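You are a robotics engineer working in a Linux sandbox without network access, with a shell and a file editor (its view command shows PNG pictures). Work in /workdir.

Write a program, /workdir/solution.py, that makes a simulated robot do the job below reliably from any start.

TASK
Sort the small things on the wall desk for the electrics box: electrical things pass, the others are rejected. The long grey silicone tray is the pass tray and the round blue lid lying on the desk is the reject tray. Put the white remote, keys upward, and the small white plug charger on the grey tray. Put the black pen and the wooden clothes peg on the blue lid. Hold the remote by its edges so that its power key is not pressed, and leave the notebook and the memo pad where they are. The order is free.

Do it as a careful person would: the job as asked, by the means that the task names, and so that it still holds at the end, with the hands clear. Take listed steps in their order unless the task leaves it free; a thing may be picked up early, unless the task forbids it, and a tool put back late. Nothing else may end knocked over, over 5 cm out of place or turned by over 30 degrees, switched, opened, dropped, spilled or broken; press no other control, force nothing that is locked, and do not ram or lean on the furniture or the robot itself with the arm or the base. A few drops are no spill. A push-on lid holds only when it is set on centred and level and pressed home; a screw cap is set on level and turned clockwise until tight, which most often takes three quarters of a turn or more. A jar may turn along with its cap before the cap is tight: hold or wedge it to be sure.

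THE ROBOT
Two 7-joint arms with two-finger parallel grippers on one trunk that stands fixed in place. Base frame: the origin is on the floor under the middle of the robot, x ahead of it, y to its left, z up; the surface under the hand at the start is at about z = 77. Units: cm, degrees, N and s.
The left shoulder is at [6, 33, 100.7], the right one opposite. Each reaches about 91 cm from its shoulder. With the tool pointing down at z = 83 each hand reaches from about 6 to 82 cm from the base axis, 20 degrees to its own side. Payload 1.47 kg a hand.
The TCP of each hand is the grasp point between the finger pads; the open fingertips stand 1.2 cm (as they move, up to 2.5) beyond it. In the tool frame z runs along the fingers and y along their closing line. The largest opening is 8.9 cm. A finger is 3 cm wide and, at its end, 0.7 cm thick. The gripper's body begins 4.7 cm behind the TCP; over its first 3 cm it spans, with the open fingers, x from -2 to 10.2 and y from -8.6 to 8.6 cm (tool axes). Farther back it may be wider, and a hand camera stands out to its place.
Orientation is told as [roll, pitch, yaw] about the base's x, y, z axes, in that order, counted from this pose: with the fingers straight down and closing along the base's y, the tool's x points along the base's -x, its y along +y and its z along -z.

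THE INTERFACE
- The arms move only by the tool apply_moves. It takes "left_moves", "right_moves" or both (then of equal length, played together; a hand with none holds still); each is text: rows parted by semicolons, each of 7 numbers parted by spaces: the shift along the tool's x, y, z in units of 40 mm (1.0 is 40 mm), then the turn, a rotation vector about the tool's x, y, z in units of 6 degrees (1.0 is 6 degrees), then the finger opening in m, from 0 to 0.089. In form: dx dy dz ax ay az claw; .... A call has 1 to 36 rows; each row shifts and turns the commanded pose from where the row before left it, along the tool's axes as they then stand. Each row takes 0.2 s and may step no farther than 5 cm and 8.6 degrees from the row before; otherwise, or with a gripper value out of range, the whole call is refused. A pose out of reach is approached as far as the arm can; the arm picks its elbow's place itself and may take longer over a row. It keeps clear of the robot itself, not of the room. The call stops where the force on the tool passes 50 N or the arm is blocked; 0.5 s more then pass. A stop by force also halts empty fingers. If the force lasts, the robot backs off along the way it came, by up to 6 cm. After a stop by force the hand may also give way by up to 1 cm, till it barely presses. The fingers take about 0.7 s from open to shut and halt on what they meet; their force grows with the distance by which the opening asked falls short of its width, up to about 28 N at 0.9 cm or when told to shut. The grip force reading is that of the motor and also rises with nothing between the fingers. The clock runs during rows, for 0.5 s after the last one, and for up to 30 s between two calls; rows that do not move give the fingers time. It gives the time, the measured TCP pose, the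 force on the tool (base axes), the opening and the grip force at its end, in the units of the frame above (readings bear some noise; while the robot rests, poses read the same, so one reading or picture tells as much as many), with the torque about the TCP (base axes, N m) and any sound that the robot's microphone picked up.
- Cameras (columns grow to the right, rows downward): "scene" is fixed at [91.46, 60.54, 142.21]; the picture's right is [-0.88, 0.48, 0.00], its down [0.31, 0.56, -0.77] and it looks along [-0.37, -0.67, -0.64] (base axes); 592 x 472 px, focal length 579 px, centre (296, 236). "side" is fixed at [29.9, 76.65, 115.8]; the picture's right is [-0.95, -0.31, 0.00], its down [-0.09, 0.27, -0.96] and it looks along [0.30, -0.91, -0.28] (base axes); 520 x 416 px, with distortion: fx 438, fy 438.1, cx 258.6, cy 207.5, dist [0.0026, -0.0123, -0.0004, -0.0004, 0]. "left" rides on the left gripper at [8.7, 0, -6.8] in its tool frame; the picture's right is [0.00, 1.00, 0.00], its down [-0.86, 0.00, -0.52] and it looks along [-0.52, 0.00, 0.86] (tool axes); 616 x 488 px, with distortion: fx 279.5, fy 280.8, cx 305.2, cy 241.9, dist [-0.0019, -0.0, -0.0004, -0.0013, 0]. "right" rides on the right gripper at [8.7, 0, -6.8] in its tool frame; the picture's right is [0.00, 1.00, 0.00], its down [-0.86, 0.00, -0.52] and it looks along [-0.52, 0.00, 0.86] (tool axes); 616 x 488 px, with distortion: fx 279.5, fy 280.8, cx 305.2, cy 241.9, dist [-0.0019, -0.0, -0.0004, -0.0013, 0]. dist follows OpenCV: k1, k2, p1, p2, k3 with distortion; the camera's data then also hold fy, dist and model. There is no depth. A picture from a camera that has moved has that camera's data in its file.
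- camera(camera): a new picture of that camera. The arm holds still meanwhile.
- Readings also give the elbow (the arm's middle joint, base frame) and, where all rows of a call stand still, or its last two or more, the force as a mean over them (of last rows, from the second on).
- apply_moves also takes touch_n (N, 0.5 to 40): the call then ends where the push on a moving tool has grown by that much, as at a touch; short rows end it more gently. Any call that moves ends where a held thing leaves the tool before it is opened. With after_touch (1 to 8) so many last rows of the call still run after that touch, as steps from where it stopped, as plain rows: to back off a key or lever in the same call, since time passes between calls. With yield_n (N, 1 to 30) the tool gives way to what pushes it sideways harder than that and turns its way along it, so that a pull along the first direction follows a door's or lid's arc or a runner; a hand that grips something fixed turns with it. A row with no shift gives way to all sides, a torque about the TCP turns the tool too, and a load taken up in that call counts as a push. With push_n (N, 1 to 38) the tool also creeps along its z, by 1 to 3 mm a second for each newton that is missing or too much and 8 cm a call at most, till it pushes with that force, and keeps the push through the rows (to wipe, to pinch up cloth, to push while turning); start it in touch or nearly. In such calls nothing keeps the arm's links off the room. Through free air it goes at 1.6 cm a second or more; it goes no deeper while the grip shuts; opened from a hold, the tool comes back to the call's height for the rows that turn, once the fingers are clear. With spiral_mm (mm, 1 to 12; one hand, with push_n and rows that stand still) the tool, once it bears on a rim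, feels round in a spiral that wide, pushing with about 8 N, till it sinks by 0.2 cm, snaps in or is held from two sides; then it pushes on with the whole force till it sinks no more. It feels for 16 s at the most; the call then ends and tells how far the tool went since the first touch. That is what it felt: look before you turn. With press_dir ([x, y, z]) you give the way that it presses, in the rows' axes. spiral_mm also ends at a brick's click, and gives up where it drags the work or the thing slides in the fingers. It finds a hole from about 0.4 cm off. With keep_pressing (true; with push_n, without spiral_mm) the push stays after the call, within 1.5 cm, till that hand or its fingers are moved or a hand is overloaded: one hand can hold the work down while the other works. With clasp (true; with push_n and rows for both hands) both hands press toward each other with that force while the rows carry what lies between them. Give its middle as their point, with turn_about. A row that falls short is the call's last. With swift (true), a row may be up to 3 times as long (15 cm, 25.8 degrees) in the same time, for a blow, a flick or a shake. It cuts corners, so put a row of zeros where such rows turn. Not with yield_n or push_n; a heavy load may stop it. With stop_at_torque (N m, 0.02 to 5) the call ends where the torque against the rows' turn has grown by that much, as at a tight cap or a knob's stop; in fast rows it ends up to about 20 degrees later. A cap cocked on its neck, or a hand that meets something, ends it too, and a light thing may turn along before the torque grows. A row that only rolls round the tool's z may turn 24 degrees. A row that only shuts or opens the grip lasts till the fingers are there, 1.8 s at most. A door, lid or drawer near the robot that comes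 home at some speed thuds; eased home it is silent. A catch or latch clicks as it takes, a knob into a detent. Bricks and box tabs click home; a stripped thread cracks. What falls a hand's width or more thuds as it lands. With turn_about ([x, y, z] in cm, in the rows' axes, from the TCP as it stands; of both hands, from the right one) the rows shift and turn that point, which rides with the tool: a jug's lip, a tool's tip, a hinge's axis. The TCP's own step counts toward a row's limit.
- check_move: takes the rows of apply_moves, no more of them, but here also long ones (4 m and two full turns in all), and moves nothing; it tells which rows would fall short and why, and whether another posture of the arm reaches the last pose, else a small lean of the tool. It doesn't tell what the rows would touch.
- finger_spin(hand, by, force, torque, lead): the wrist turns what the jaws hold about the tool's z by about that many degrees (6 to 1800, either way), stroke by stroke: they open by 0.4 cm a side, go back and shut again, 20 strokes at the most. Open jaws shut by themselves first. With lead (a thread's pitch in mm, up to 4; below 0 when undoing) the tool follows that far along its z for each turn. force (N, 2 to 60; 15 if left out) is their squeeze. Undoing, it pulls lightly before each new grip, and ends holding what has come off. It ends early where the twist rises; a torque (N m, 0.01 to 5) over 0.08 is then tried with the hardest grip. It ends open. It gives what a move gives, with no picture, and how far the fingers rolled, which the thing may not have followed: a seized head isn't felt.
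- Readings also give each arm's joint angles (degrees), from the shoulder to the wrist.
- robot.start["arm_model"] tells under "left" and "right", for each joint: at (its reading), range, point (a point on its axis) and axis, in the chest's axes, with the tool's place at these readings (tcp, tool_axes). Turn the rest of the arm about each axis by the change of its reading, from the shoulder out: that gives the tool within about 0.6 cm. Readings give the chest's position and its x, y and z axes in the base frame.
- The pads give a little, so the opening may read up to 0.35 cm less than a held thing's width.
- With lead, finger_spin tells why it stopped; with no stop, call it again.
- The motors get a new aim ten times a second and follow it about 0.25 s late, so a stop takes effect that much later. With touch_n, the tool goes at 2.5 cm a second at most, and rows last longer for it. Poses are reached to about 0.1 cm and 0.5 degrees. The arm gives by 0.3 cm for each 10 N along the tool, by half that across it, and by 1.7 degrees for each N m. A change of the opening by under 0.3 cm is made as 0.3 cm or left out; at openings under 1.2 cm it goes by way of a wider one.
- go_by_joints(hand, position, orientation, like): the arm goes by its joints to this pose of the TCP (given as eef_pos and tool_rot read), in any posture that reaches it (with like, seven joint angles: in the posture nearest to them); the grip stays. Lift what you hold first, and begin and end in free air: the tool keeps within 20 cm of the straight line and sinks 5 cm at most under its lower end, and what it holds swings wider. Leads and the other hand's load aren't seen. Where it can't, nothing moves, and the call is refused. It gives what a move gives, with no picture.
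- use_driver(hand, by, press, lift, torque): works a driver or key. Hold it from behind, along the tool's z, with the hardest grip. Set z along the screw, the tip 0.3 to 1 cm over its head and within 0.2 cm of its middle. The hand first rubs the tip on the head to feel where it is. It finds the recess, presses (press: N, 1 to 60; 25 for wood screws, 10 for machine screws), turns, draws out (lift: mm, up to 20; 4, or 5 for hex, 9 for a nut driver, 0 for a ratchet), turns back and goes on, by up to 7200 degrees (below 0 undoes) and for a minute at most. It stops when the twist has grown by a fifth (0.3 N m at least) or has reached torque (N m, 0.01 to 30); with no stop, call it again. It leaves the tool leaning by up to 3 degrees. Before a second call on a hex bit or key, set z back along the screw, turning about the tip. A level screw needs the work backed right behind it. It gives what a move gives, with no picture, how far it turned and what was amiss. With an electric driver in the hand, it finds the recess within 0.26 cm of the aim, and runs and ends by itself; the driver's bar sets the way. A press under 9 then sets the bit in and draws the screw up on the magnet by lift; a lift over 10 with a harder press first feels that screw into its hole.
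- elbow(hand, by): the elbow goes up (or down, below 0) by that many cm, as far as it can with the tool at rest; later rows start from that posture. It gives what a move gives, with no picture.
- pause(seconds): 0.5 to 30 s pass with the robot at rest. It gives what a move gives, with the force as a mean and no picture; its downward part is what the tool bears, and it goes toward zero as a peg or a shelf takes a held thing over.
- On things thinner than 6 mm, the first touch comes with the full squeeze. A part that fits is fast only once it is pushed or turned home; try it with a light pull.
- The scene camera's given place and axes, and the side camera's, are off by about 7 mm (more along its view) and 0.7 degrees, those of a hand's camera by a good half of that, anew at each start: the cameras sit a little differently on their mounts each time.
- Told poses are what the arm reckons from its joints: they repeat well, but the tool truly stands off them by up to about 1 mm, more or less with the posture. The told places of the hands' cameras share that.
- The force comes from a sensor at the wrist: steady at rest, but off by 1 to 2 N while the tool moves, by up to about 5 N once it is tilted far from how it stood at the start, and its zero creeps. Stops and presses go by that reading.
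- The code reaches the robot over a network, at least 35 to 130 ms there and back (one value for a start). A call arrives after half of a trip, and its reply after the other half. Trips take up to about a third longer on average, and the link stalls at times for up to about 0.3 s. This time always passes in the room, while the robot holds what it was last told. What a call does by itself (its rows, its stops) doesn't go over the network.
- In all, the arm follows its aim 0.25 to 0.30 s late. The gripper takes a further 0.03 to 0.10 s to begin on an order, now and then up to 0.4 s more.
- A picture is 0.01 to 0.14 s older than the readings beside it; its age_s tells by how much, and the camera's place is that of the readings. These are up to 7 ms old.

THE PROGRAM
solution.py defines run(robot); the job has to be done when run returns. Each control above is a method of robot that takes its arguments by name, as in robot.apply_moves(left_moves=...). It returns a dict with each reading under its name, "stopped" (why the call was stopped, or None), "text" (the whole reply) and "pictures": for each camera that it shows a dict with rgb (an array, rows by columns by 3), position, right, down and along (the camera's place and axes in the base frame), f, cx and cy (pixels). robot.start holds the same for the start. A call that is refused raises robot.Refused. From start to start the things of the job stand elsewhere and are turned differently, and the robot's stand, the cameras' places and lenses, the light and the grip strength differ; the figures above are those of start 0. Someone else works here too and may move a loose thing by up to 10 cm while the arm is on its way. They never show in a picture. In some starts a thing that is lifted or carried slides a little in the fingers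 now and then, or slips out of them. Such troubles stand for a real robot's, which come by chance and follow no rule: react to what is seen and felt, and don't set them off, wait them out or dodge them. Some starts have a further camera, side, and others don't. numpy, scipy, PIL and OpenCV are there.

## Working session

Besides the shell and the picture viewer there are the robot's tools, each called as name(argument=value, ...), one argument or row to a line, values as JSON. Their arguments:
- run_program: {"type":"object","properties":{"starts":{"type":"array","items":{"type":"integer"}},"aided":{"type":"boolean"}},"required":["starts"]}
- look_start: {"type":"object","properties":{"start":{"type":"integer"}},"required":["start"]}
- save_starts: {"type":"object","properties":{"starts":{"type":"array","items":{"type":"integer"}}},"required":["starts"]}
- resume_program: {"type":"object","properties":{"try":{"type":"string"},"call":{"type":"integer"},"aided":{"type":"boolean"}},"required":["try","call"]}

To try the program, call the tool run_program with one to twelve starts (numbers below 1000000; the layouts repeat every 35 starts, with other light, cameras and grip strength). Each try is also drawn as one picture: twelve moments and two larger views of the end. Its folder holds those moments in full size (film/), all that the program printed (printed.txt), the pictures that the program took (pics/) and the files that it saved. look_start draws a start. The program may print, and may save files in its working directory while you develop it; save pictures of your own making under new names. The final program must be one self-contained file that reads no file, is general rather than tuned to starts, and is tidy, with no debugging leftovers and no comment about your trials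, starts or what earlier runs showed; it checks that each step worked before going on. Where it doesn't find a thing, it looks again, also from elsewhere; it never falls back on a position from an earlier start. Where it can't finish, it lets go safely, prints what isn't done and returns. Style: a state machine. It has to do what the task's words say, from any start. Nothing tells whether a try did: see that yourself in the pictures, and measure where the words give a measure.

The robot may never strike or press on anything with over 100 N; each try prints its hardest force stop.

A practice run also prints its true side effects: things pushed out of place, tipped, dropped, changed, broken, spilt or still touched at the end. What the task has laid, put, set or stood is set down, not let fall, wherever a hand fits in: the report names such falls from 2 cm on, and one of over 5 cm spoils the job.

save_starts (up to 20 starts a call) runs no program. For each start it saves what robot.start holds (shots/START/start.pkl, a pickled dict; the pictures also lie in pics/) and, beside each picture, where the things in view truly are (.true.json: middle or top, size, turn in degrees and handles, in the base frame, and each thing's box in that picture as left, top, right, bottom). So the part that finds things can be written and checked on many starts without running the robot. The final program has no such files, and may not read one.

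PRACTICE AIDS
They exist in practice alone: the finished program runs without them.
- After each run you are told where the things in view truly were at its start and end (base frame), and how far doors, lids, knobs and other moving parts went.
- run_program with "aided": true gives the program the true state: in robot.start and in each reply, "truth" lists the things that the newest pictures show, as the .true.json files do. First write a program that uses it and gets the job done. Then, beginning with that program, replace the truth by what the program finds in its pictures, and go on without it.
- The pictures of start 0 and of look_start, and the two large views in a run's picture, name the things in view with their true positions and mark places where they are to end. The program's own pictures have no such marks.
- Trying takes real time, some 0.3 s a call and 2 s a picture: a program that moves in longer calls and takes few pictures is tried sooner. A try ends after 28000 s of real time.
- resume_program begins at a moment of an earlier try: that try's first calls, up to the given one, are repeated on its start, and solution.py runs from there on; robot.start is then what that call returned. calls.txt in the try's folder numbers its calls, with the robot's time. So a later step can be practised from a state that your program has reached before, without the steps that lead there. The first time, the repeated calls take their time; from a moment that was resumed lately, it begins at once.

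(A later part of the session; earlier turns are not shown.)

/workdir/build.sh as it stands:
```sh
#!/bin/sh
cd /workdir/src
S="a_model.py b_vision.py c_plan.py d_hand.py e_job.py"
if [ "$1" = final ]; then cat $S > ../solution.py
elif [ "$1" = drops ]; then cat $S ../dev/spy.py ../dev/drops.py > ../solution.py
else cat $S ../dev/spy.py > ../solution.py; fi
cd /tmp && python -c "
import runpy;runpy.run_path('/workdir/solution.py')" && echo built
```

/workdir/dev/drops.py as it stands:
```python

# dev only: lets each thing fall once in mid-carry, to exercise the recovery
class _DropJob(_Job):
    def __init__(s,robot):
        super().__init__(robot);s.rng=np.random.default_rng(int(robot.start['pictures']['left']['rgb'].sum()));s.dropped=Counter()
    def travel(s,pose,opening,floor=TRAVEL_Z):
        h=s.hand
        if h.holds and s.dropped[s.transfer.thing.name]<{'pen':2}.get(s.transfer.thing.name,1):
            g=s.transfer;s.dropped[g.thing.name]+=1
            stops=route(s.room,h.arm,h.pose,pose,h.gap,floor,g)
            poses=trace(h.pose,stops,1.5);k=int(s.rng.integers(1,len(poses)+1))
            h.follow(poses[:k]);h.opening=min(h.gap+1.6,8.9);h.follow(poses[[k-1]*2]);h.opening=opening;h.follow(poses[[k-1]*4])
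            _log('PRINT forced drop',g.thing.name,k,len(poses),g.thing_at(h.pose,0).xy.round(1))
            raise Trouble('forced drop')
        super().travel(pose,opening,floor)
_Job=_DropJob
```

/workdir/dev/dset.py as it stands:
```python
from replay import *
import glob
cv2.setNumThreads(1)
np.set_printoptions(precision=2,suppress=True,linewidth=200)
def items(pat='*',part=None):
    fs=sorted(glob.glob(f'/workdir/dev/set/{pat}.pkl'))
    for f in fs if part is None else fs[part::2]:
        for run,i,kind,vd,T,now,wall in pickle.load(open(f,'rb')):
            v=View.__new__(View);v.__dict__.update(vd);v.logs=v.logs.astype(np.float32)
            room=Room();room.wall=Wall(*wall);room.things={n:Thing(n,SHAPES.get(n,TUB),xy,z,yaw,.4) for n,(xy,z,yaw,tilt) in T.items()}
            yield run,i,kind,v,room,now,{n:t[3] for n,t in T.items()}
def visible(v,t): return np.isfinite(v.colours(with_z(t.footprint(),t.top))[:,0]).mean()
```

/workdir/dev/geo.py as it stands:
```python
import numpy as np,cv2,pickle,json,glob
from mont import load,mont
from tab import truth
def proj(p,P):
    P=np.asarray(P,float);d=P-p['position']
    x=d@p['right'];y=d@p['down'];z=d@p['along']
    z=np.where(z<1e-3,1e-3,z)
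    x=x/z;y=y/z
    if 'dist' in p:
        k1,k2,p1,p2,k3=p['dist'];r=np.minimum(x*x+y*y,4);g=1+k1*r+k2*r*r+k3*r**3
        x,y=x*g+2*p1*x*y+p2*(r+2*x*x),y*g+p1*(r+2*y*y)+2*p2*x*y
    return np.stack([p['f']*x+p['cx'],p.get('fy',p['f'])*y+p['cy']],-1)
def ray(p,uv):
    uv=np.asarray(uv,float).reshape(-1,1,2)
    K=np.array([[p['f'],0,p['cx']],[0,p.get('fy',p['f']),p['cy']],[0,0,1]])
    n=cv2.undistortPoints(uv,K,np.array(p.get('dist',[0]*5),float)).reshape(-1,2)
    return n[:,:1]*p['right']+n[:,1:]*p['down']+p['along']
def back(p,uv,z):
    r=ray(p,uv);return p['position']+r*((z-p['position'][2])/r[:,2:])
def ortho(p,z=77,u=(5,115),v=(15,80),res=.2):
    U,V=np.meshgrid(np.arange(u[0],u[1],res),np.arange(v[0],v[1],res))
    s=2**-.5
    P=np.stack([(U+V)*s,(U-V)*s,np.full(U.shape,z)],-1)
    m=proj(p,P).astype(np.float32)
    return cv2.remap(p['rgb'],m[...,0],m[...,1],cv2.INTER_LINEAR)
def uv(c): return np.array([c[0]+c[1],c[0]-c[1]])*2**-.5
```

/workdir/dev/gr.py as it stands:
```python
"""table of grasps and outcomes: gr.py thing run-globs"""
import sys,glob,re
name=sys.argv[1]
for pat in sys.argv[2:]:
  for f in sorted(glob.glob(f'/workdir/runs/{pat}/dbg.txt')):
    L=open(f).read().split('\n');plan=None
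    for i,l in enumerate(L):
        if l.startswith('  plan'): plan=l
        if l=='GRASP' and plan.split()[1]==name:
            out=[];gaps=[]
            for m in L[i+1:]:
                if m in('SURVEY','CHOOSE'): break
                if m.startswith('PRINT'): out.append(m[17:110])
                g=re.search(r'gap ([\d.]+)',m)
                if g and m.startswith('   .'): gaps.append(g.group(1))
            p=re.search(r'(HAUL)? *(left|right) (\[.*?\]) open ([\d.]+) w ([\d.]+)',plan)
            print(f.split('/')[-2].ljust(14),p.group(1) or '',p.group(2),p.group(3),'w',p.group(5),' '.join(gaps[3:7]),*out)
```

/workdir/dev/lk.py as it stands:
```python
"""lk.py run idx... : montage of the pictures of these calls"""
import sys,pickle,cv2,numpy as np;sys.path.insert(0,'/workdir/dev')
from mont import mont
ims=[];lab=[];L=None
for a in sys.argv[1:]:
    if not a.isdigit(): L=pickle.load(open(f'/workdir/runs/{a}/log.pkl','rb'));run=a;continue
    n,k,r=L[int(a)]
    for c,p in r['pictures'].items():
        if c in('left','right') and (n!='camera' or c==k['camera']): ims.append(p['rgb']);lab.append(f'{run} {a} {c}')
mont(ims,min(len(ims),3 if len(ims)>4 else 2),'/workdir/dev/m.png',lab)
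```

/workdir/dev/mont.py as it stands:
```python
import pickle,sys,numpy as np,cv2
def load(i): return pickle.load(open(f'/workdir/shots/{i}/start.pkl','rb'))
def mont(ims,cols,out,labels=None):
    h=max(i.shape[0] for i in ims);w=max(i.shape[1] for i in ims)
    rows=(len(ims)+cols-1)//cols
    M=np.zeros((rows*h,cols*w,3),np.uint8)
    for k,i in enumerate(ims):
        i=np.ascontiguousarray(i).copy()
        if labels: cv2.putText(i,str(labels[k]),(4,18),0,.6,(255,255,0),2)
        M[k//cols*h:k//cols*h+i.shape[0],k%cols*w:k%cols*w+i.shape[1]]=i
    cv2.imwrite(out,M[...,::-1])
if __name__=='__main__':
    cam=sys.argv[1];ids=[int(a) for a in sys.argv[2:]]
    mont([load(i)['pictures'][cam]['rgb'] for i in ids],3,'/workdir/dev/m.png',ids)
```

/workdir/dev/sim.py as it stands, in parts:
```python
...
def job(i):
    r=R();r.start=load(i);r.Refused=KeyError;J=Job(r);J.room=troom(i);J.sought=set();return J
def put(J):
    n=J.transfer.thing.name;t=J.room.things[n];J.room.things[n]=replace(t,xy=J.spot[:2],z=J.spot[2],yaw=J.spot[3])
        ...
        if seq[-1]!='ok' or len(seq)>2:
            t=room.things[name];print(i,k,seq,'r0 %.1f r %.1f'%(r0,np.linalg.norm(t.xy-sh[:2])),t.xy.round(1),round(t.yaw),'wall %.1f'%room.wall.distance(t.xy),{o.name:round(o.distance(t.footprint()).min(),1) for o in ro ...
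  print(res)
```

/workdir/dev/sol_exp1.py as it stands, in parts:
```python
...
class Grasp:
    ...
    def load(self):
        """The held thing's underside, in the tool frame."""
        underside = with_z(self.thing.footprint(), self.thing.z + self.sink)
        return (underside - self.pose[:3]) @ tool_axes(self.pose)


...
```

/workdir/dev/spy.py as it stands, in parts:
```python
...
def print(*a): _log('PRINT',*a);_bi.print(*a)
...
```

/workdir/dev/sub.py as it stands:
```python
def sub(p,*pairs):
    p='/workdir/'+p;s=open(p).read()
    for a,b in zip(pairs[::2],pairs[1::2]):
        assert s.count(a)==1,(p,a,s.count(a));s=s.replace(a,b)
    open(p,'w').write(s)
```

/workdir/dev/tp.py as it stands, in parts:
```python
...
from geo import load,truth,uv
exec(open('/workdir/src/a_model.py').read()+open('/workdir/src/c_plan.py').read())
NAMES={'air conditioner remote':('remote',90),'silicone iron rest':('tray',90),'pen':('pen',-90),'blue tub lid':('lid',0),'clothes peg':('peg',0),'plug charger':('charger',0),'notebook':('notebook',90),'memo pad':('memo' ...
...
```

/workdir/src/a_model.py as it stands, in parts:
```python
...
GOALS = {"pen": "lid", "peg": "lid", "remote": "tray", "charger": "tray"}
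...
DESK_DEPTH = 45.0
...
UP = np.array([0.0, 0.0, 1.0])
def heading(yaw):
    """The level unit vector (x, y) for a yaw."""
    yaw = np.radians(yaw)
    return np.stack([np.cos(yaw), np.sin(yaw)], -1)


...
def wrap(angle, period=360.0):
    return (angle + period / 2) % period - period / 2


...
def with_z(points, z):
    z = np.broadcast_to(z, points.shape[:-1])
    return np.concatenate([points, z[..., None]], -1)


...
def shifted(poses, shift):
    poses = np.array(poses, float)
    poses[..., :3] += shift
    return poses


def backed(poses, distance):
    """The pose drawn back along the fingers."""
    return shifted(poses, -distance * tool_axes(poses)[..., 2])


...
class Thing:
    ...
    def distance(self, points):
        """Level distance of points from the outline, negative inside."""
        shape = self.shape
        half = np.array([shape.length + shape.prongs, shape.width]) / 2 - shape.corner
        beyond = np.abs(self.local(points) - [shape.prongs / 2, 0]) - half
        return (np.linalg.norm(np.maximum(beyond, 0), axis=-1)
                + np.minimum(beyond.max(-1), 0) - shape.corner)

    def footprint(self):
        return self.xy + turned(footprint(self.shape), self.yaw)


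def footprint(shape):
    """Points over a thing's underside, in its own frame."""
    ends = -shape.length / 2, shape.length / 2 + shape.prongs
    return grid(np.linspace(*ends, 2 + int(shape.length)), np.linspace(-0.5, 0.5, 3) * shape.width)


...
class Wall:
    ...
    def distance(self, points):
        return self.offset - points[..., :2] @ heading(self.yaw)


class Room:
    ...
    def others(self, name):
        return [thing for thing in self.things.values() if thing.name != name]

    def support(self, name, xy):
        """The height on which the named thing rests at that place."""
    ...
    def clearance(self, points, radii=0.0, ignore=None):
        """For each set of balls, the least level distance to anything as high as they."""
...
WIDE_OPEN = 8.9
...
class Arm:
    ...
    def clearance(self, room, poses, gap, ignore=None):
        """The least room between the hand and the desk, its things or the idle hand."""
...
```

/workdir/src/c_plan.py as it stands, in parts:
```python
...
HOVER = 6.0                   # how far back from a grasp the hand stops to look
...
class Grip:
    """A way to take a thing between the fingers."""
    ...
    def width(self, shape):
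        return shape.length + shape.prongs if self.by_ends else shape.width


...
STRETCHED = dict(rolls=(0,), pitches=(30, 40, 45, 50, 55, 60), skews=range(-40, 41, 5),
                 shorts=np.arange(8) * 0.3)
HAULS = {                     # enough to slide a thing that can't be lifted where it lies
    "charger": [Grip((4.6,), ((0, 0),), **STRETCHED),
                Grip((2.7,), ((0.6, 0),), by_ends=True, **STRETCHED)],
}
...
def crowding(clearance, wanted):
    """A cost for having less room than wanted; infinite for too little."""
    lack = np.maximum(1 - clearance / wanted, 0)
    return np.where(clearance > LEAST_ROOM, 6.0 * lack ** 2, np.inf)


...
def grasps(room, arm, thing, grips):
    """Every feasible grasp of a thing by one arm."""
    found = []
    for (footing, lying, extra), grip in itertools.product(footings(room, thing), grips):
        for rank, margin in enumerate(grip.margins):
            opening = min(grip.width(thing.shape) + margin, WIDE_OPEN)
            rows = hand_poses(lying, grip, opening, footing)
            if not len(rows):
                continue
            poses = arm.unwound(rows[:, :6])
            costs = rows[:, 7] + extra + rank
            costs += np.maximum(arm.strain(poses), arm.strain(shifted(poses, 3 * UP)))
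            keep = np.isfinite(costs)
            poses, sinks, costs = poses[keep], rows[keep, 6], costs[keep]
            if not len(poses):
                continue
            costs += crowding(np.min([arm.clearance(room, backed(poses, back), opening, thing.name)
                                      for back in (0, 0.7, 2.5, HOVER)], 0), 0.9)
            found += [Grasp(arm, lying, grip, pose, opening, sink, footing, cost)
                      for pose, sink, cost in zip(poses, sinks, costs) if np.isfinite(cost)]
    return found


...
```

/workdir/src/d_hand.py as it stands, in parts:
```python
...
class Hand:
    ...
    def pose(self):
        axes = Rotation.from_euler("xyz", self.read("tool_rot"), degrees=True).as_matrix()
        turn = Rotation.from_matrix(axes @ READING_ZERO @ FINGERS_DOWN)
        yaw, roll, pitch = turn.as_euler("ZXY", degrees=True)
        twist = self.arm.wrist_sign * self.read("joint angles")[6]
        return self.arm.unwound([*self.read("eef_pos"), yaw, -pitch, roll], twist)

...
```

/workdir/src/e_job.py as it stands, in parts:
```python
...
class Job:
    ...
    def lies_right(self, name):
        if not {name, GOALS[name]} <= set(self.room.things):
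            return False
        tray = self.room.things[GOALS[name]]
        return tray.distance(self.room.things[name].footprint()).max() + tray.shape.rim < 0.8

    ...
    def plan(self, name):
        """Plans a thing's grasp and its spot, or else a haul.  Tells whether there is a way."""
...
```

```bash
cd /workdir && sed -n 116,200p runs/013_start41/dbg.txt | cut -c1-150; sed -n 140,156p runs/013_start35/dbg.txt | cut -c1-150; python dev/gr.py peg '00[7-9]*' '01*'
```

```text
  look 73 left lid(0.1 0.0 0) pen(0.2 0.6 -72) BAD peg(-0.2 0.0 0) | sought | cpu 0.4
SURVEY
CHOOSE
  plan peg  left [66.8, 5.9, 81.2, 42.1, -10.0, -15.0] open 3.2 w 1.4 foot 77.9 cost 3.7 spot [67.9, 8.2, 77.9, 220.0] cpu 0.3
APPROACH
   . 74 137.4 left 6 [66.5, 7.74, 86.92] [15.0, -9.7, -140.5] F [-0.5, -0.1, 0.1] gap 3.19 q [0, 38, 24, 86, 2, 50, 58] e [28, 31, 121] 
  look 75 left lid(0.0 0.1 0) pen(0.3 0.4 -72) BAD peg(-0.2 -0.0 0) | sought | cpu 0.3
  plan peg  left [67.1, 6.2, 81.0, 42.2, 0.0, -15.0] open 3.2 w 1.4 foot 77.9 cost 2.9 spot [67.9, 8.2, 77.9, 220.0] cpu 0.3
GRASP
   . 76 140.0 left 7 [66.82, 6.56, 82.68] [14.9, 0.0, -137.6] F [-0.4, -0.2, -0.3] gap 3.19 q [8, 39, 18, 92, -7, 37, 67] e [28, 28, 120] 
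  look 77 left peg(-0.2 -0.0 0) | sought | cpu 0.1
   . 78 143.5 left 35 [67.15, 6.19, 80.88] [14.9, 0.0, -137.6] F [-0.3, -0.5, 0.1] gap 3.19 q [8, 41, 17, 92, -7, 36, 68] e [29, 28, 119] STOP stopped
   . 79 144.5 left 1 [67.15, 6.18, 80.87] [15.4, 0.2, -138.1] F [-0.4, -0.4, 1.6] gap 3.19 q [8, 41, 17, 92, -7, 35, 67] e [29, 28, 120] 
   . 80 146.3 left 4 [67.23, 6.15, 81.26] [15.7, 0.3, -138.1] F [-1.1, -0.1, 6.1] gap 0.0 q [8, 41, 17, 92, -7, 35, 67] e [29, 28, 120] 
PRINT Trouble in GRASP: the fingers did not close on the peg
RECOVER
   . 81 147.2 left 2 [67.09, 6.21, 82.76] [15.3, 0.2, -138.1] F [-0.2, -0.6, -0.5] gap 0.0 q [8, 39, 18, 92, -7, 37, 67] e [28, 28, 120] STOP stopped 
   . 82 149.1 left 4 [67.1, 6.21, 82.96] [15.4, 0.2, -138.1] F [-0.3, -0.3, -0.2] gap 3.19 q [8, 39, 18, 92, -6, 37, 67] e [28, 28, 120] 
   . 83 150.5 left 4 [66.32, 7.03, 87.04] [15.3, 0.2, -138.1] F [-0.5, -0.5, -0.3] gap 3.19 q [6, 34, 18, 93, -5, 41, 66] e [26, 29, 122] 
  look 84 left lid(0.1 0.1 0) pen(0.3 0.5 -80) BAD peg(-0.2 -0.0 -0) | sought | cpu 0.3
SURVEY
CHOOSE
  plan peg  left [66.8, 4.6, 81.1, 41.9, -5.0, -15.0] open 3.2 w 1.4 foot 77.9 cost 3.9 spot [67.7, 7.6, 77.9, 230.0] cpu 0.3
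APPROACH
   . 85 152.6 left 4 [66.2, 6.13, 86.84] [15.1, -4.7, -139.5] F [-0.5, -0.3, 0.0] gap 3.19 q [4, 36, 21, 90, -1, 45, 62] e [27, 30, 122] 
  look 86 left lid(0.1 0.1 0) pen(0.4 0.4 -79) BAD peg(-0.2 0.0 -0) | sought | cpu 0.2
  plan peg  left [66.8, 4.6, 81.1, 41.7, -5.0, -15.0] open 3.2 w 1.4 foot 77.9 cost 3.9 spot [67.7, 7.5, 77.9, 230.0] cpu 0.3
GRASP
   . 87 154.7 left 5 [66.58, 5.03, 82.81] [15.1, -4.9, -139.5] F [-0.3, -0.3, 0.4] gap 3.19 q [6, 41, 20, 88, -2, 41, 63] e [29, 29, 120] 
  look 88 left peg(-0.2 0.0 0) | sought | cpu 0.1
   . 89 158.9 left 35 [66.87, 4.55, 80.98] [15.0, -4.8, -139.5] F [-0.6, -0.1, 1.0] gap 3.19 q [7, 44, 19, 87, -3, 40, 63] e [29, 28, 119] STOP stoppe
   . 90 159.7 left 1 [66.81, 4.6, 80.97] [15.1, -4.8, -139.6] F [-0.2, -0.6, 1.7] gap 3.19 q [7, 43, 19, 88, -3, 40, 63] e [29, 28, 119] 
   . 91 161.6 left 4 [66.81, 4.66, 80.86] [15.0, -4.8, -139.6] F [-0.4, -0.4, -0.1] gap 0.0 q [7, 43, 19, 88, -3, 40, 63] e [29, 28, 119] 
PRINT Trouble in GRASP: the fingers did not close on the peg
RECOVER
   . 92 162.6 left 2 [66.8, 4.65, 82.87] [15.1, -4.8, -139.5] F [-0.1, -0.5, 0.0] gap 0.0 q [7, 42, 19, 87, -2, 42, 63] e [29, 28, 119] 
   . 93 164.4 left 4 [66.8, 4.66, 83.15] [15.1, -4.8, -139.6] F [-0.3, -0.5, -0.1] gap 3.19 q [7, 41, 19, 87, -2, 42, 63] e [29, 28, 119] 
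   . 94 165.8 left 4 [66.42, 5.63, 87.0] [15.1, -4.8, -139.6] F [-0.3, -0.6, -0.3] gap 3.19 q [6, 37, 20, 88, -1, 46, 62] e [27, 29, 121] 
  look 95 left lid(0.0 0.0 0) pen MOVED(1.6)(0.4 0.3 86) BAD peg MOVED(2.2)(-0.0 0.1 0) | sought | cpu 0.3
SURVEY
CHOOSE
  plan peg  left [69.2, 4.0, 81.0, 49.3, 0.0, -15.0] open 3.2 w 1.4 foot 77.9 cost 2.9 spot [68.6, 6.8, 77.9, 230.0] cpu 0.3
APPROACH
   . 96 168.2 left 5 [68.0, 5.0, 86.7] [14.9, -0.2, -130.6] F [-0.4, -0.5, -0.4] gap 3.19 q [12, 38, 14, 86, -6, 43, 75] e [27, 27, 121] 
  look 97 left lid(0.1 0.1 0) pen(0.4 0.4 86) BAD peg(-0.1 0.1 0) | sought | cpu 0.2
  plan peg  left [69.3, 4.1, 81.0, 49.3, 0.0, -15.0] open 3.2 w 1.4 foot 77.9 cost 2.9 spot [68.6, 6.8, 77.9, 230.0] cpu 0.3
GRASP
   . 98 170.3 left 5 [68.94, 4.46, 82.71] [14.9, -0.2, -131.1] F [-0.4, -0.4, -0.5] gap 3.19 q [13, 43, 13, 84, -6, 40, 75] e [29, 26, 119] 
  look 99 left peg(-0.2 0.1 -1) | sought | cpu 0.1
   . 100 174.3 left 35 [69.29, 4.07, 80.87] [14.7, 0.3, -130.6] F [-0.5, -0.3, 0.5] gap 3.19 q [14, 46, 12, 83, -7, 38, 76] e [29, 26, 118] STOP stopp
   . 101 175.1 left 1 [69.22, 4.1, 80.87] [15.4, 0.0, -130.6] F [-0.2, -0.1, 1.5] gap 3.19 q [14, 45, 12, 84, -6, 37, 76] e [29, 26, 118] 
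   . 102 176.9 left 4 [69.29, 4.01, 81.21] [15.7, 0.1, -130.6] F [-0.3, -0.8, 5.6] gap 0.0 q [14, 45, 12, 84, -6, 37, 76] e [29, 26, 118] 
PRINT Trouble in GRASP: the fingers did not close on the peg
RECOVER
   . 103 177.9 left 2 [69.19, 4.11, 82.75] [15.4, 0.0, -130.6] F [-0.4, -0.6, -0.3] gap 0.0 q [14, 43, 13, 84, -6, 39, 76] e [29, 26, 118] 
   . 104 179.8 left 4 [69.18, 4.11, 83.06] [15.4, 0.0, -130.6] F [-0.3, -0.5, -0.3] gap 3.19 q [14, 43, 13, 84, -6, 40, 76] e [29, 26, 119] 
   . 105 181.2 left 4 [68.42, 4.83, 86.96] [15.4, 0.0, -130.6] F [-0.4, -0.7, -0.1] gap 3.19 q [13, 38, 13, 86, -5, 43, 75] e [27, 27, 121] 
  look 106 left lid(0.1 0.2 0) | sought peg | cpu 0.4
SURVEY
   . 107 186.3 left 18 [66.41, 6.53, 93.62] [0.2, 20.1, 150.0] F [-0.4, -0.6, -0.3] gap 8.87 q [0, 27, 28, 96, -15, 40, 2] e [24, 31, 125] 
  look 108 left lid(0.1 0.1 0) pen MOVED(2.5)(0.5 0.5 65) BAD peg(0.2 0.1 -0) | sought | cpu 0.7
CHOOSE
  plan peg  left [69.8, 3.1, 81.0, -131.2, 0.0, 15.0] open 3.2 w 1.4 foot 77.9 cost 4.8 spot [68.4, 5.3, 77.9, 250.0] cpu 0.3
APPROACH
   . 109 192.6 left 20 [68.65, 4.04, 86.74] [-14.9, 0.0, 48.9] F [-0.2, -0.8, 0.0] gap 3.25 q [-7, 47, 43, 82, -34, 49, -89] e [30, 32, 118] 
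  look 110 left lid=(0.1 0.1 0) pen(0.5 0.5 65) BAD peg(0.2 -0.1 -1) | sought | cpu 0.3
  plan peg  left [69.6, 3.3, 81.0, -132.0, 0.0, 15.0] open 3.2 w 1.4 foot 77.9 cost 3.3 spot [68.4, 5.3, 77.9, 250.0] cpu 0.3
GRASP
   . 111 194.8 left 5 [69.23, 3.66, 82.71] [-14.9, 0.0, 47.7] F [-0.5, -0.4, -0.1] gap 3.25 q [-5, 52, 41, 80, -36, 46, -90] e [32, 32, 116] 
  look 112 left peg(0.2 -0.0 -1) | sought | cpu 0.1
   . 113 198.9 left 35 [69.66, 3.2, 80.87] [-14.8, 0.0, 48.2] F [-0.6, -0.4, 0.9] gap 3.29 q [-3, 54, 39, 79, -36, 45, -89] e [32, 31, 115] STOP stopp
   . 114 199.8 left 1 [69.7, 3.29, 80.89] [-15.3, -0.1, 48.2] F [-1.3, -0.7, 3.5] gap 3.25 q [-4, 54, 39, 79, -37, 44, -89] e [32, 31, 115] 
   . 115 201.6 left 4 [69.68, 3.31, 80.77] [-15.3, -0.1, 48.2] F [-0.5, -0.6, -0.1] gap 1.27 q [-4, 54, 39, 79, -37, 44, -89] e [32, 31, 115] 
CARRY
   . 116 203.0 left 4 [69.59, 3.29, 83.11] [-15.3, -0.1, 48.2] F [-0.3, -0.6, -0.3] gap 1.27 q [-4, 52, 40, 79, -36, 46, -90] e [32, 31, 116] 
   . 117 205.4 left 9 [67.53, 4.86, 83.11] [-15.0, 0.2, 69.5] F [-0.1, -0.5, -0.3] gap 1.27 q [-2, 44, 34, 88, -35, 42, -65] e [30, 31, 119] 
  look 118 left lid=(0.1 -0.1 0) pen=(0.5 0.4 61) BAD | sought | cpu 0.3
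PLACE
   . 119 206.8 left 2 [67.52, 4.77, 83.09] [-15.0, -0.3, 70.2] F [-0.5, -0.6, -0.3] gap 1.27 q [-1, 44, 33, 88, -36, 42, -64] e [30, 31, 119] 
   . 120 212.0 left 36 [67.6, 4.77, 80.72] [-15.0, 0.2, 70.2] F [-0.1, -0.7, 0.2] gap 1.27 q [0, 46, 32, 88, -37, 40, -63] e [30, 30, 118] STOP stoppe
   . 121 213.6 left 4 [67.58, 4.76, 80.97] [-15.0, 0.2, 70.2] F [-0.3, -0.6, -0.1] gap 3.19 q [0, 46, 32, 88, -36, 40, -63] e [30, 30, 118] 
   . 122 215.2 left 5 [66.11, 5.39, 86.73] [-15.1, 0.2, 70.2] F [-0.5, -0.7, -0.2] gap 3.19 q [-4, 38, 36, 92, -32, 44, -65] e [28, 31, 121] 
  look 123 left lid=(0.6 0.1 0) pen(0.9 0.5 74) BAD peg(0.2 -0.1 -1) | sought | cpu 0.3
SURVEY
CHOOSE
  look 81 right lid(-0.0 -0.2 0) pen(0.1 -0.1 -1) peg(0.1 0.0 1) | sought | cpu 0.3
  plan peg  right [70.5, -7.1, 81.0, 29.9, 0.0, -15.0] open 3.2 w 1.4 foot 77.9 cost 2.9 spot [69.1, -7.2, 77.9, 30.0] cpu 0.3
GRASP
   . 82 143.3 right 5 [70.33, -6.67, 82.66] [14.8, 0.2, -150.1] F [-0.4, -0.1, -0.4] gap 3.23 q [24, 54, 6, 60, -21, 67, 6] e [30, -22, 113] 
  look 83 right peg(0.2 0.0 1) | sought | cpu 0.2
   . 84 147.4 right 35 [70.49, -7.05, 80.9] [15.0, -0.2, -150.1] F [-0.5, -0.1, 0.8] gap 3.23 q [24, 56, 5, 59, -21, 65, 6] e [31, -22, 113] STOP stop
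   . 85 148.2 right 1 [70.51, -7.18, 80.87] [14.7, 0.3, -150.1] F [-0.3, 0.5, 1.1] gap 3.23 q [23, 56, 5, 61, -21, 64, 6] e [31, -22, 113] 
   . 86 150.0 right 4 [70.47, -7.14, 80.83] [15.0, -0.2, -150.1] F [-0.6, -0.2, -0.1] gap 1.37 q [23, 56, 5, 60, -21, 65, 6] e [31, -22, 113] 
CARRY
   . 87 151.3 right 4 [70.46, -7.12, 83.1] [15.0, -0.2, -150.1] F [-0.5, -0.3, -0.5] gap 1.37 q [24, 54, 6, 59, -21, 68, 5] e [30, -22, 113] 
   . 88 152.7 right 4 [69.5, -6.27, 83.01] [14.7, 0.3, -150.1] F [-0.2, -0.2, -0.3] gap 1.37 q [24, 53, 6, 62, -21, 66, 6] e [30, -22, 114] 
  look 89 right lid(-0.1 -0.2 0) | sought | cpu 0.2
PLACE
   . 90 153.9 right 2 [69.5, -6.15, 83.05] [15.4, 0.1, -150.1] F [-0.1, 0.0, -0.4] gap 1.37 q [25, 53, 5, 62, -22, 66, 7] e [30, -21, 114] 
   . 91 158.7 right 36 [69.48, -6.27, 80.85] [14.9, -0.2, -149.6] F [-0.8, 0.0, 0.6] gap 1.37 q [24, 54, 5, 62, -22, 64, 7] e [30, -22, 113] STOP stop
   . 92 160.3 right 4 [69.44, -6.28, 81.1] [14.9, -0.2, -149.6] F [-0.6, 0.2, -0.6] gap 3.23 q [24, 54, 5, 63, -22, 64, 6] e [30, -21, 114] 
   . 93 161.9 right 5 [68.77, -4.95, 86.88] [14.9, -0.2, -149.6] F [-0.9, 0.0, -0.5] gap 3.23 q [26, 51, 6, 59, -21, 71, 6] e [29, -21, 115] 
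008_start0      right [77.8, -15.9, 79.3, 135.9, -20.0, 0.0] w 7.2 7.2 7.2 7.2 7.2
009_start1      right [69.2, -23.8, 79.9, 55.7, 15.0, 0.0] w 1.4 1.28 1.28 1.28 1.28
009_start2      right [64.0, -23.9, 79.7, 20.1, 5.0, 0.0] w 1.4 1.29 1.29 1.29 1.29
009_start3      right [63.2, -27.7, 80.1, 52.0, 0.0, -15.0] w 1.4 1.32 1.32 1.32 1.32
009_start4      right [62.8, -30.2, 80.3, 18.3, 35.0, -10.0] w 1.4 1.29 1.29 1.29 1.29
009_start5      right [62.7, -27.5, 80.2, 40.5, 15.0, -10.0] w 1.4 1.32 1.32 1.32 1.32
009_start6      left [58.4, -15.1, 80.1, 114.6, -20.0, -5.0] w 1.4 1.32 1.32 1.32 1.32
009_start6      left [67.2, 7.8, 80.5, 39.4, 0.0, 0.0] w 1.4 1.28 1.28 1.28 1.28
010_start10     right [65.7, -28.6, 79.4, -23.8, 50.0, 0.0] w 7.2 7.2 7.2 7.2 7.2
010_start11     right [61.7, -12.0, 79.7, 97.7, 5.0, 0.0] w 1.4 1.29 1.29 1.29 1.29
010_start12     right [59.0, -27.7, 79.7, 41.3, 5.0, 0.0] w 1.4 1.28 1.28 1.28 1.28
010_start13     right [71.1, -27.8, 80.0, -81.9, 35.0, 0.0] w 1.4  GRASP: the peg is not where it was
010_start13     right [70.6, -26.2, 80.1, -81.5, 25.0, 5.0] w 1.4  GRASP: the peg is not where it was
010_start13     right [71.2, -27.7, 79.9, 98.2, -15.0, 0.0] w 1.4 1.28 1.28 1.28 1.28
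010_start7      right [62.2, -20.2, 79.9, 29.9, 5.0, -5.0] w 1.4 1.31 1.31 1.31 1.31
010_start8      right [60.4, -30.6, 79.7, 106.7, -5.0, 0.0] w 1.4 1.27 1.27 1.27 1.27
010_start9      right [58.0, -23.0, 80.0, -83.5, 20.0, 0.0] w 1.4  GRASP: the peg is not where it was
010_start9      left [57.9, -23.2, 80.0, -83.5, 20.0, 0.0] w 1.4  GRASP: the peg is not where it was
010_start9      right [57.9, -22.8, 79.8, 96.4, -10.0, 0.0] w 1.4 1.29 1.29 1.29 1.29
011_start13     right [71.1, -27.8, 80.0, -81.3, 35.0, 0.0] w 1.4 1.24 1.24 1.28 1.28
011_start14     right [66.7, -25.6, 80.2, -8.0, 35.0, -5.0] w 1.4 1.28 1.28 1.28 1.28
011_start15     right [76.2, -20.7, 80.1, -79.3, 25.0, 5.0] w 1.4 1.29 1.29 1.29 1.29
011_start16     right [69.1, -28.1, 80.0, -47.6, 30.0, 0.0] w 1.4 1.27 1.27 1.27 1.27
011_start17     left [68.1, -19.2, 80.1, -30.5, 45.0, -5.0] w 1.4 1.27 1.27 1.27 1.27
011_start9      right [58.0, -23.0, 80.0, -83.3, 20.0, 0.0] w 1.4 1.29 1.29 1.29 1.29
012_start18     right [64.2, -22.0, 80.0, 106.6, -20.0, 0.0] w 1.4 1.28 1.28 1.28 2.92  peg 9 18 [ 67.5 -10.5] CARRY: forced drop
012_start18     left [67.3, -13.0, 80.0, -31.2, 20.0, 0.0] w 1.4 1.28 1.28 1.28 1.28
012_start19     right [63.5, -19.2, 79.9, 46.7, 5.0, -5.0] w 1.4 1.27 1.27 1.27 2.93  peg 4 12 [ 65.3 -16.4] CARRY: forced drop
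012_start19     right [66.3, -20.1, 80.1, 3.7, 40.0, -5.0] w 1.4 1.27 1.27 1.27 1.27
012_start35     right [77.9, -15.8, 79.3, 136.4, -20.0, 0.0] w 7.2 7.18 7.18 7.18 8.7  peg 5 12 [ 75.  -14.7] CARRY: forced drop
012_start35     right [75.5, -14.1, 80.8, 34.1, 5.0, -5.0] w 1.4 1.29 1.29 1.29 1.29
012_start36     right [69.2, -23.8, 79.9, 56.1, 15.0, 0.0] w 1.4 1.28 1.28 1.28 2.92  peg 13 14 [78.8 -9.3] CARRY: forced drop
012_start36     right [78.4, -9.6, 80.9, 29.6, 20.0, 0.0] w 1.4 1.28 1.28 1.28 1.28
012_start37     right [63.8, -24.0, 79.6, 21.2, 0.0, 0.0] w 1.4 1.27 1.27 1.27 2.93  peg 4 15 [ 64.4 -20.3] CARRY: forced drop
012_start37     right [66.1, -22.8, 79.7, 17.2, 5.0, 0.0] w 1.4 1.27 1.27 1.27 1.27
012_start38     right [63.2, -27.6, 80.1, 51.8, 0.0, -15.0] w 1.4 1.31 1.31 1.31 2.91  peg 2 17 [ 64.4 -26. ] CARRY: forced drop
012_start38     right [62.9, -26.0, 79.6, 70.3, 0.0, 0.0] w 1.4 1.28 1.28 1.28 1.28
013_start35     right [78.0, -15.9, 79.3, 136.6, -20.0, 0.0] w 7.2 7.18 7.18 7.18 8.7  peg 9 11 [70.1 -8.1] CARRY: forced drop
013_start35     right [70.0, -8.1, 80.0, 119.1, -10.0, 0.0] w 7.2  GRASP: the fingers did not come down beside the peg
013_start35     right [70.5, -7.1, 81.0, 29.9, 0.0, -15.0] w 1.4 1.37 1.37 1.37 1.37
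013_start37     right [63.8, -24.1, 79.6, 21.3, 0.0, 0.0] w 1.4 1.27 1.27 1.27 2.93  peg 3 15 [ 64.  -21.7] CARRY: forced drop
013_start37     right [65.5, -23.4, 79.6, 32.5, 0.0, 0.0] w 1.4 1.27 1.27 1.27 1.27
013_start39     right [63.7, -29.6, 80.3, 18.6, 40.0, -10.0] w 1.4 1.28 1.28 1.28 2.88  peg 5 15 [ 67.  -24.7] CARRY: forced drop
013_start40     right [62.6, -27.6, 80.1, 40.6, 10.0, -10.0] w 1.4 1.31 1.31 1.31 2.92  peg 9 20 [ 69.  -17.3] CARRY: forced drop
013_start40     left [68.3, -16.3, 79.4, -36.3, 25.0, 0.0] w 7.2 7.2 7.2 7.2 7.2
013_start41     left [58.5, -15.2, 80.1, 114.0, -20.0, -5.0] w 1.4 1.31 1.31 1.31 2.93  peg 19 21 [67.4  6.9] CARRY: forced drop
013_start41     left [67.1, 6.2, 81.0, 42.2, 0.0, -15.0] w 1.4 0.0 0.0 3.19 3.19 GRASP: the fingers did not close on the peg
013_start41     left [66.8, 4.6, 81.1, 41.7, -5.0, -15.0] w 1.4 0.0 0.0 3.19 3.19 GRASP: the fingers did not close on the peg
013_start41     left [69.3, 4.1, 81.0, 49.3, 0.0, -15.0] w 1.4 0.0 0.0 3.19 3.19 GRASP: the fingers did not close on the peg
013_start41     left [69.6, 3.3, 81.0, -132.0, 0.0, 15.0] w 1.4 1.27 1.27 1.27 1.27
013_start42     right [62.2, -20.2, 79.9, 29.4, 5.0, -5.0] w 1.4 1.33 1.33 1.33 2.92  peg 10 13 [ 71.8 -11.3] CARRY: forced drop
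013_start42     right [71.0, -12.0, 80.8, 25.6, 5.0, -5.0] w 1.4 1.33 1.33 1.33 1.33
```

```bash
cd /workdir && python dev/lk.py 013_start41 75 77 88 99 112 118
```

```text
(no output)
```

View /workdir/dev/m.png

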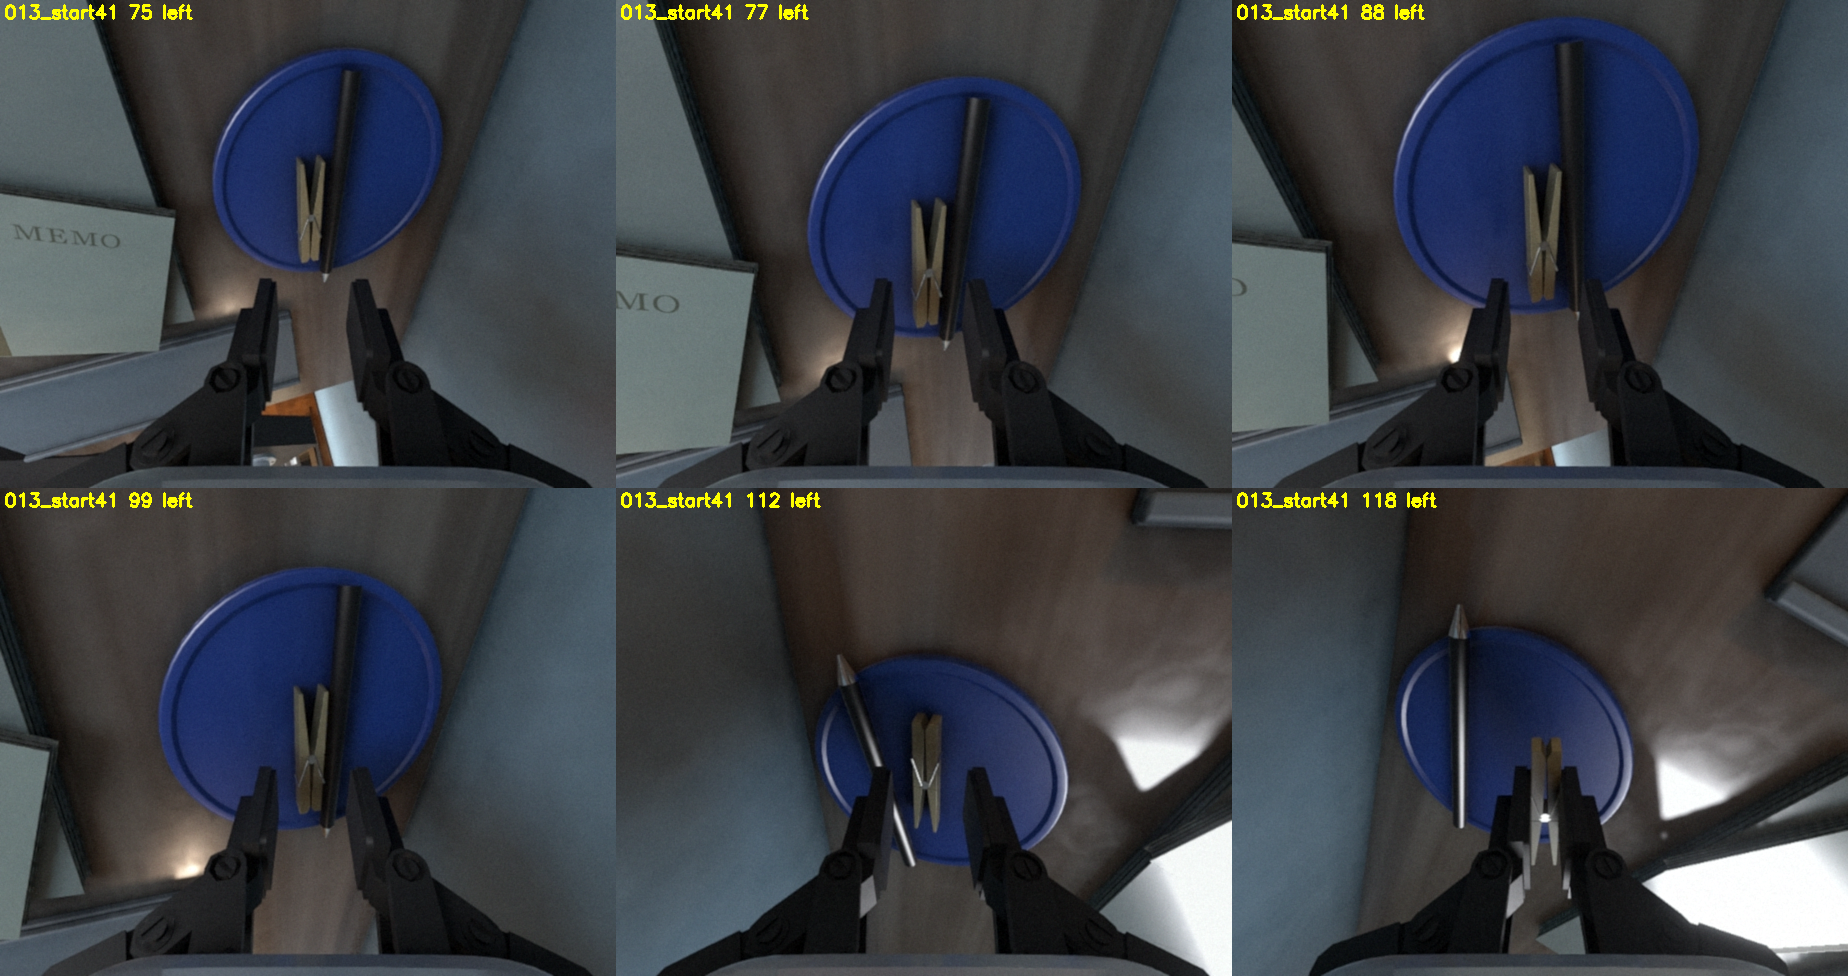

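```bash
cd /workdir/dev && cat replay.py | head -40 && python - <<'E'
from sub import sub
sub('src/c_plan.py',
'''            opening = min(grip.width(thing.shape) + margin, WIDE_OPEN)
''','''            width = grip.width(thing.shape)
            opening = min(width + margin, WIDE_OPEN)
''',
'''            costs += crowding(np.min([arm.clearance(room, backed(poses, back), opening, thing.name)
                                      for back in (0, 0.7, 2.5, HOVER)], 0), 0.9)
''','''            rooms = [arm.clearance(room, backed(poses, back), opening, thing.name)
                     for back in (0, 0.7, 2.5, HOVER)]
            rooms.append(arm.clearance(room, shifted(poses, -np.outer(sinks, UP)), width, thing.name))
            costs += crowding(np.min(rooms, 0), 0.9)
''')
E
cat > sim2.py <<'E'
"""planner-only: a thing dropped at random along its carry, pushed out of overlaps. sim2.py thing n part"""
from sim import *
name=sys.argv[1];N=int(sys.argv[2]);part=int(sys.argv[3]);res=Counter()
for i in range(part,20,2):
    J=job(i);rng=np.random.default_rng(i);room=J.room
    for n in GOALS:
        assert J.plan(n)
        if n==name: break
        put(J)
    t0=room.things[name];spot=J.spot.copy()
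    for k in range(N):
        while 1:
            s=rng.uniform(0,.6);xy=t0.xy+s*(spot[:2]-t0.xy)+rng.normal(0,2.5,2)
            t=replace(t0,xy=xy,yaw=t0.yaw+s*wrap(spot[3]-t0.yaw)+rng.normal(0,20))
            t=replace(t,xy=t.xy+min(room.wall.distance(t.footprint()).min()-.05,0)*heading(room.wall.yaw))
            t=replace(t,z=float(room.support(name,t.xy)));fp=t.footprint()
            if room.clearance(with_z(fp,t.z+.2),0,name)>0 and room.wall.distance(fp).max()<DESK_DEPTH: break
        room.things[name]=t;seq=[]
        for _ in range(4):
            if not J.plan(name): seq.append('NONE'+'(right)'*int(J.lies_right(name)));break
            if not J.hauling: seq.append('ok');break
            seq.append('H');put(J)
        res[' '.join(seq)]+=1
        if seq[-1]!='ok' or len(seq)>2:
            t=room.things[name];print(i,k,seq,t.xy.round(1),'z',t.z,'yaw to wall',round(abs(wrap(t.yaw-45,180))),'wall %.1f'%room.wall.distance(t.xy),{o.name:round(float(o.distance(t.footprint()).min()),1) for o in room.others(name) if o.distance(t.footprint()).min()<3},flush=True)
print(res)
E
cd .. && sh build.sh && cd dev && (timeout 550 python sim2.py peg 12 0 > o0.txt & timeout 550 python sim2.py peg 12 1 > o1.txt; wait; cat o0.txt o1.txt)
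```

```text
"""Replays a logged run through the current sources (no robot); hooks print fits.
usage: replay.py run [call ...]"""
import sys,pickle,numpy as np
src=''.join(open(f'/workdir/src/{n}.py').read() for n in('a_model','b_vision','c_plan','d_hand','e_job'))
exec(src)
NAMES={'air conditioner remote':('remote',90),'silicone iron rest':('tray',90),'pen':('pen',-90),'blue tub lid':('lid',0),'clothes peg':('peg',0),'plug charger':('charger',0),'notebook':('notebook',90),'memo pad':('memo',90),'wet wipes tub':('tub',0)}
def tthing(t):
    n,dy=NAMES[t['name']];xy=np.array(t['centre'][:2]);yaw=t['yaw']+dy
    if n=='charger': xy=xy-.85*heading(yaw)
    if n=='peg' and t['tilt']<45: xy=xy+.38*heading(yaw+90)
    if n=='pen': xy=xy-.4*heading(yaw)
    return Thing(n,SHAPES.get(n,TUB),xy,t['foot_top_z'][0],yaw,t['tilt'])
class R: pass
def looks(run):
    """yields index,hand,view,truth(all known so far),listed,held,reply"""
    L=pickle.load(open(f'/workdir/runs/{run}/log.pkl','rb'));r=R();r.start=L[0][2]
    H={h:Hand(r,h) for h in HANDS};T={}
    for i,(n,k,rep) in enumerate(L):
        if 'left_eef_pos' in rep:
            for h in H.values(): h.readings=rep
        if n in('start','camera'):
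            now={NAMES[t['name']][0]:tthing(t) for t in rep.get('truth',[]) if t['name'] in NAMES};T.update(now)
            for c in (HANDS if n=='start' else [c for c in [k['camera']] if c in HANDS]):
                yield i,H[c],H[c].view(rep),dict(T),now,float(H[c].read('grip_force'))>5,rep
def show(f,t=None):
    s='%s xy %s yaw %.0f out %.2f faint %.2f marks %.2f shown %.2f whole %d merit %.2f'%(f.thing.name,f.thing.xy.round(1),f.thing.yaw,f.outline,f.faintest,f.marks,f.shown,f.whole,f.merit)
    if t: s+=' err (%.1f %.1f %.0f)'%(*t.local(f.thing.xy),wrap(f.thing.yaw-t.yaw,180))
    return s
def setup(run):
    room=Room();sight=Sight(room);first=[]
    for i,h,v,T,now,held,rep in looks(run):
        if i==0:
            first.append((h.name,v))
            if len(first)==2:
                sight.orient([v for _,v in first],[View(p) for c,p in rep['pictures'].items() if c not in HANDS])
                for c,v in first: sight.take_bearings(c,v)
            continue
        room.things.update({n:replace(t,error=.4) for n,t in T.items()})
        sight.take_bearings(h.name,v);v.desk_colour=sight.desk_colour(h.name)
        yield i,h,v,T,now,held,rep,room,sight
built
0 3 ['NONE'] [ 80.9 -17.2] z 77.0 yaw to wall 9 wall 1.3 {}
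14 6 ['NONE'] [ 71.2 -21.9] z 77.0 yaw to wall 72 wall 4.9 {'pen': 2.8, 'lid': 0.5}
Counter({'ok': 118, 'NONE': 2})
Counter({'ok': 120})
```

```bash
cd /workdir/dev && python - <<'E'
from sub import sub
sub('src/c_plan.py',
'''HAULS = {                     # enough to slide a thing that can't be lifted where it lies
''','''HAULS = {                     # enough to slide a thing that can't be lifted where it lies
    "peg": [Grip((1.7,), ((0, 0),), by_ends=True, **STRETCHED)],
''')
E
cat > c1.py <<'E'
from sim import *
for i,xy,yaw in((4,(67.9,-30.9),47),(0,(80.9,-17.2),54),(14,(71.2,-21.9),45+72),(14,(71.2,-21.9),45-72)):
    J=job(i);room=J.room;assert J.plan('pen');put(J)
    room.things['peg']=replace(room.things['peg'],xy=np.array(xy),yaw=yaw)
    print(i,room.wall.distance(np.array(xy)))
    for _ in range(3):
        t0=time.time()
        if not J.plan('peg'): print(' none');break
        g=J.transfer;print(' ',J.hauling,g.arm.name,g.pose.round(1),g.cost,J.spot.round(1),time.time()-t0)
        if not J.hauling: break
        put(J)
E
python c1.py; sed -n 60,75p ../runs/013_start39/calls.txt | cut -c1-150; ls ../runs/013_start39
```

```text
4 0.8228355337246427
  True left [ 66.3 -29.4  79.4 -43.   55.    0. ] 16.622667948245116 [ 61.6 -24.4  77.   47. ] 0.5116317272186279
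  False right [ 62.2 -23.9  79.6  47.    0.    0. ] 2.5416666665444447 [69.4 -7.4 77.9 30. ] 0.8650593757629395
0 1.3178102805552214
  True right [ 80.  -16.3  79.4 -46.   55.    0. ] 15.223601017179753 [ 72.9 -21.3  77.   54. ] 0.33690500259399414
  False right [ 73.1 -21.4  79.3 144.  -20.    0. ] 7.019286236120904 [69.2 -7.2 77.9 30. ] 0.40792131423950195
14 4.968358671532414
  False right [ 70.5 -21.   81.1 -63.   35.    5. ] 9.012917312106335 [ 74.2 -11.4  77.9 200. ] 1.9004631042480469
14 4.968358671532414
 none
60 112.1 s apply_moves
61 113.8 s apply_moves
62 115.4 s apply_moves
63 116.5 s apply_moves
64 117.9 s apply_moves
65 118.9 s apply_moves
66 120.6 s apply_moves
67 121.8 s apply_moves
68 121.9 s camera
69 125.3 s apply_moves
70 125.5 s camera
71 131.1 s apply_moves
72 135.9 s apply_moves
73 136.1 s camera
74 138.2 s apply_moves
75 138.3 s camera
calls.txt
dbg.txt
film
film.png
log.pkl
pics
printed.txt
solution.py
```

```bash
cd /workdir && cat > dev/resume.py <<'E'

# dev only: a resumed run gets the first run's start data, and fresh readings
_run=run
def run(robot):
    import os
    first=_pk.load(open('/workdir/runs/'+RESUMED+'/log.pkl','rb'))[0][2]
    now=robot.pause(seconds=0.5);pics={}
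    for c in first['pictures']: pics.update(robot.camera(camera=c)['pictures'])
    robot.start={**first,**now,'pictures':pics,'arm_model':first['arm_model']}
    _run(robot)
E
cat > build.sh <<'E'
#!/bin/sh
cd /workdir/src
S="a_model.py b_vision.py c_plan.py d_hand.py e_job.py"
if [ "$1" = final ]; then cat $S > ../solution.py
elif [ "$1" = drops ]; then cat $S ../dev/spy.py ../dev/drops.py > ../solution.py
elif [ "$1" = resume ]; then (cat $S ../dev/spy.py ../dev/resume.py; echo "RESUMED='$2'") > ../solution.py
else cat $S ../dev/spy.py > ../solution.py; fi
cd /tmp && python -c "
import runpy;runpy.run_path('/workdir/solution.py')" && echo built
E
sh build.sh resume 013_start39
```

```text
built
```

resume_program(
  try="013_start39",
  call=70,
  aided=true,
)

```text
start 39: the program ran to its end; ended at 435 s after 164 calls; force stops 2, the hardest at 75 N; side effects: clothes peg was let fall 3 cm into its place; picture: runs/014_start39/film.png
truly, at the start (base frame, cm): air conditioner remote middle [57.8, 10.8, 79.1], turned -45.0 degrees; silicone iron rest middle [44.6, -10.7, 77.6], turned 45.0 degrees; pen middle [65.2, 10.5, 78.7], turned -55.0 degrees; blue tub lid middle [71.1, -10.3, 77.5], turned -45.0 degrees; clothes peg middle [64.2, -30.4, 77.5], turned 18.0 degrees; plug charger middle [92.5, 25.6, 78.2], turned 107.0 degrees; power key middle [57.5, 10.4, 80.2], slid to -0.0 (shut 0.0, open 0.2); notebook middle [61.5, 7.1, 77.6], turned -51.0 degrees; memo pad middle [57.8, -1.2, 78.6], turned -69.0 degrees; peg jaw middle [64.4, -29.6, 77.5], turned to -0.0 degrees (shut 0.0, open 15.0); right desk drawer middle [62.7, 2.9, 68.0], slid to 0.0 (shut 0.0, open 28.0)
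truly, at the end (base frame, cm): air conditioner remote middle [42.4, -8.2, 78.5], turned -134.0 degrees; silicone iron rest middle [44.6, -10.7, 77.6], turned 45.0 degrees; pen middle [71.0, -10.4, 78.4], turned -60.0 degrees; blue tub lid middle [71.2, -10.3, 77.5], turned -45.0 degrees; clothes peg middle [70.7, -29.2, 77.5], turned 45.0 degrees; plug charger middle [53.0, -17.2, 78.8], turned 46.0 degrees; power key middle [42.1, -7.8, 79.6], slid to -0.0 (shut 0.0, open 0.2); memo pad middle [57.8, -1.2, 78.6], turned -69.0 degrees; notebook middle [61.5, 7.1, 77.6], turned -51.0 degrees; right desk drawer middle [62.7, 2.9, 68.0], slid to 0.0 (shut 0.0, open 28.0); peg jaw middle [70.6, -28.4, 77.5], turned to -0.0 degrees (shut 0.0, open 15.0)
truly, parts that move: power key slides from 0 (shut) to 2 (open) mm: -0 at the start, -0 to -0 on the way, -0 at the end; peg jaw turns from 0 (shut) to 15 (open) degrees: -0 at the start, -0 to -0 on the way, -0 at the end; right desk drawer slides from 0 (shut) to 280 (open) mm: 0 at the start, 0 to 0 on the way, 0 at the end
Trouble in GRASP: the fingers did not close on the peg
Trouble in GRASP: the fingers did not close on the peg
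Trouble in GRASP: the fingers did not close on the peg
Trouble in GRASP: the fingers did not close on the peg
Trouble in HAUL: the left hand was stopped in row 1 (left hand): the held thing left the tool
Trouble in GRASP: the fingers did not close on the peg
Trouble in GRASP: the fingers did not close on the peg
Trouble in GRASP: the fingers did not close on the peg
Not done: the peg is not on the lid.
```

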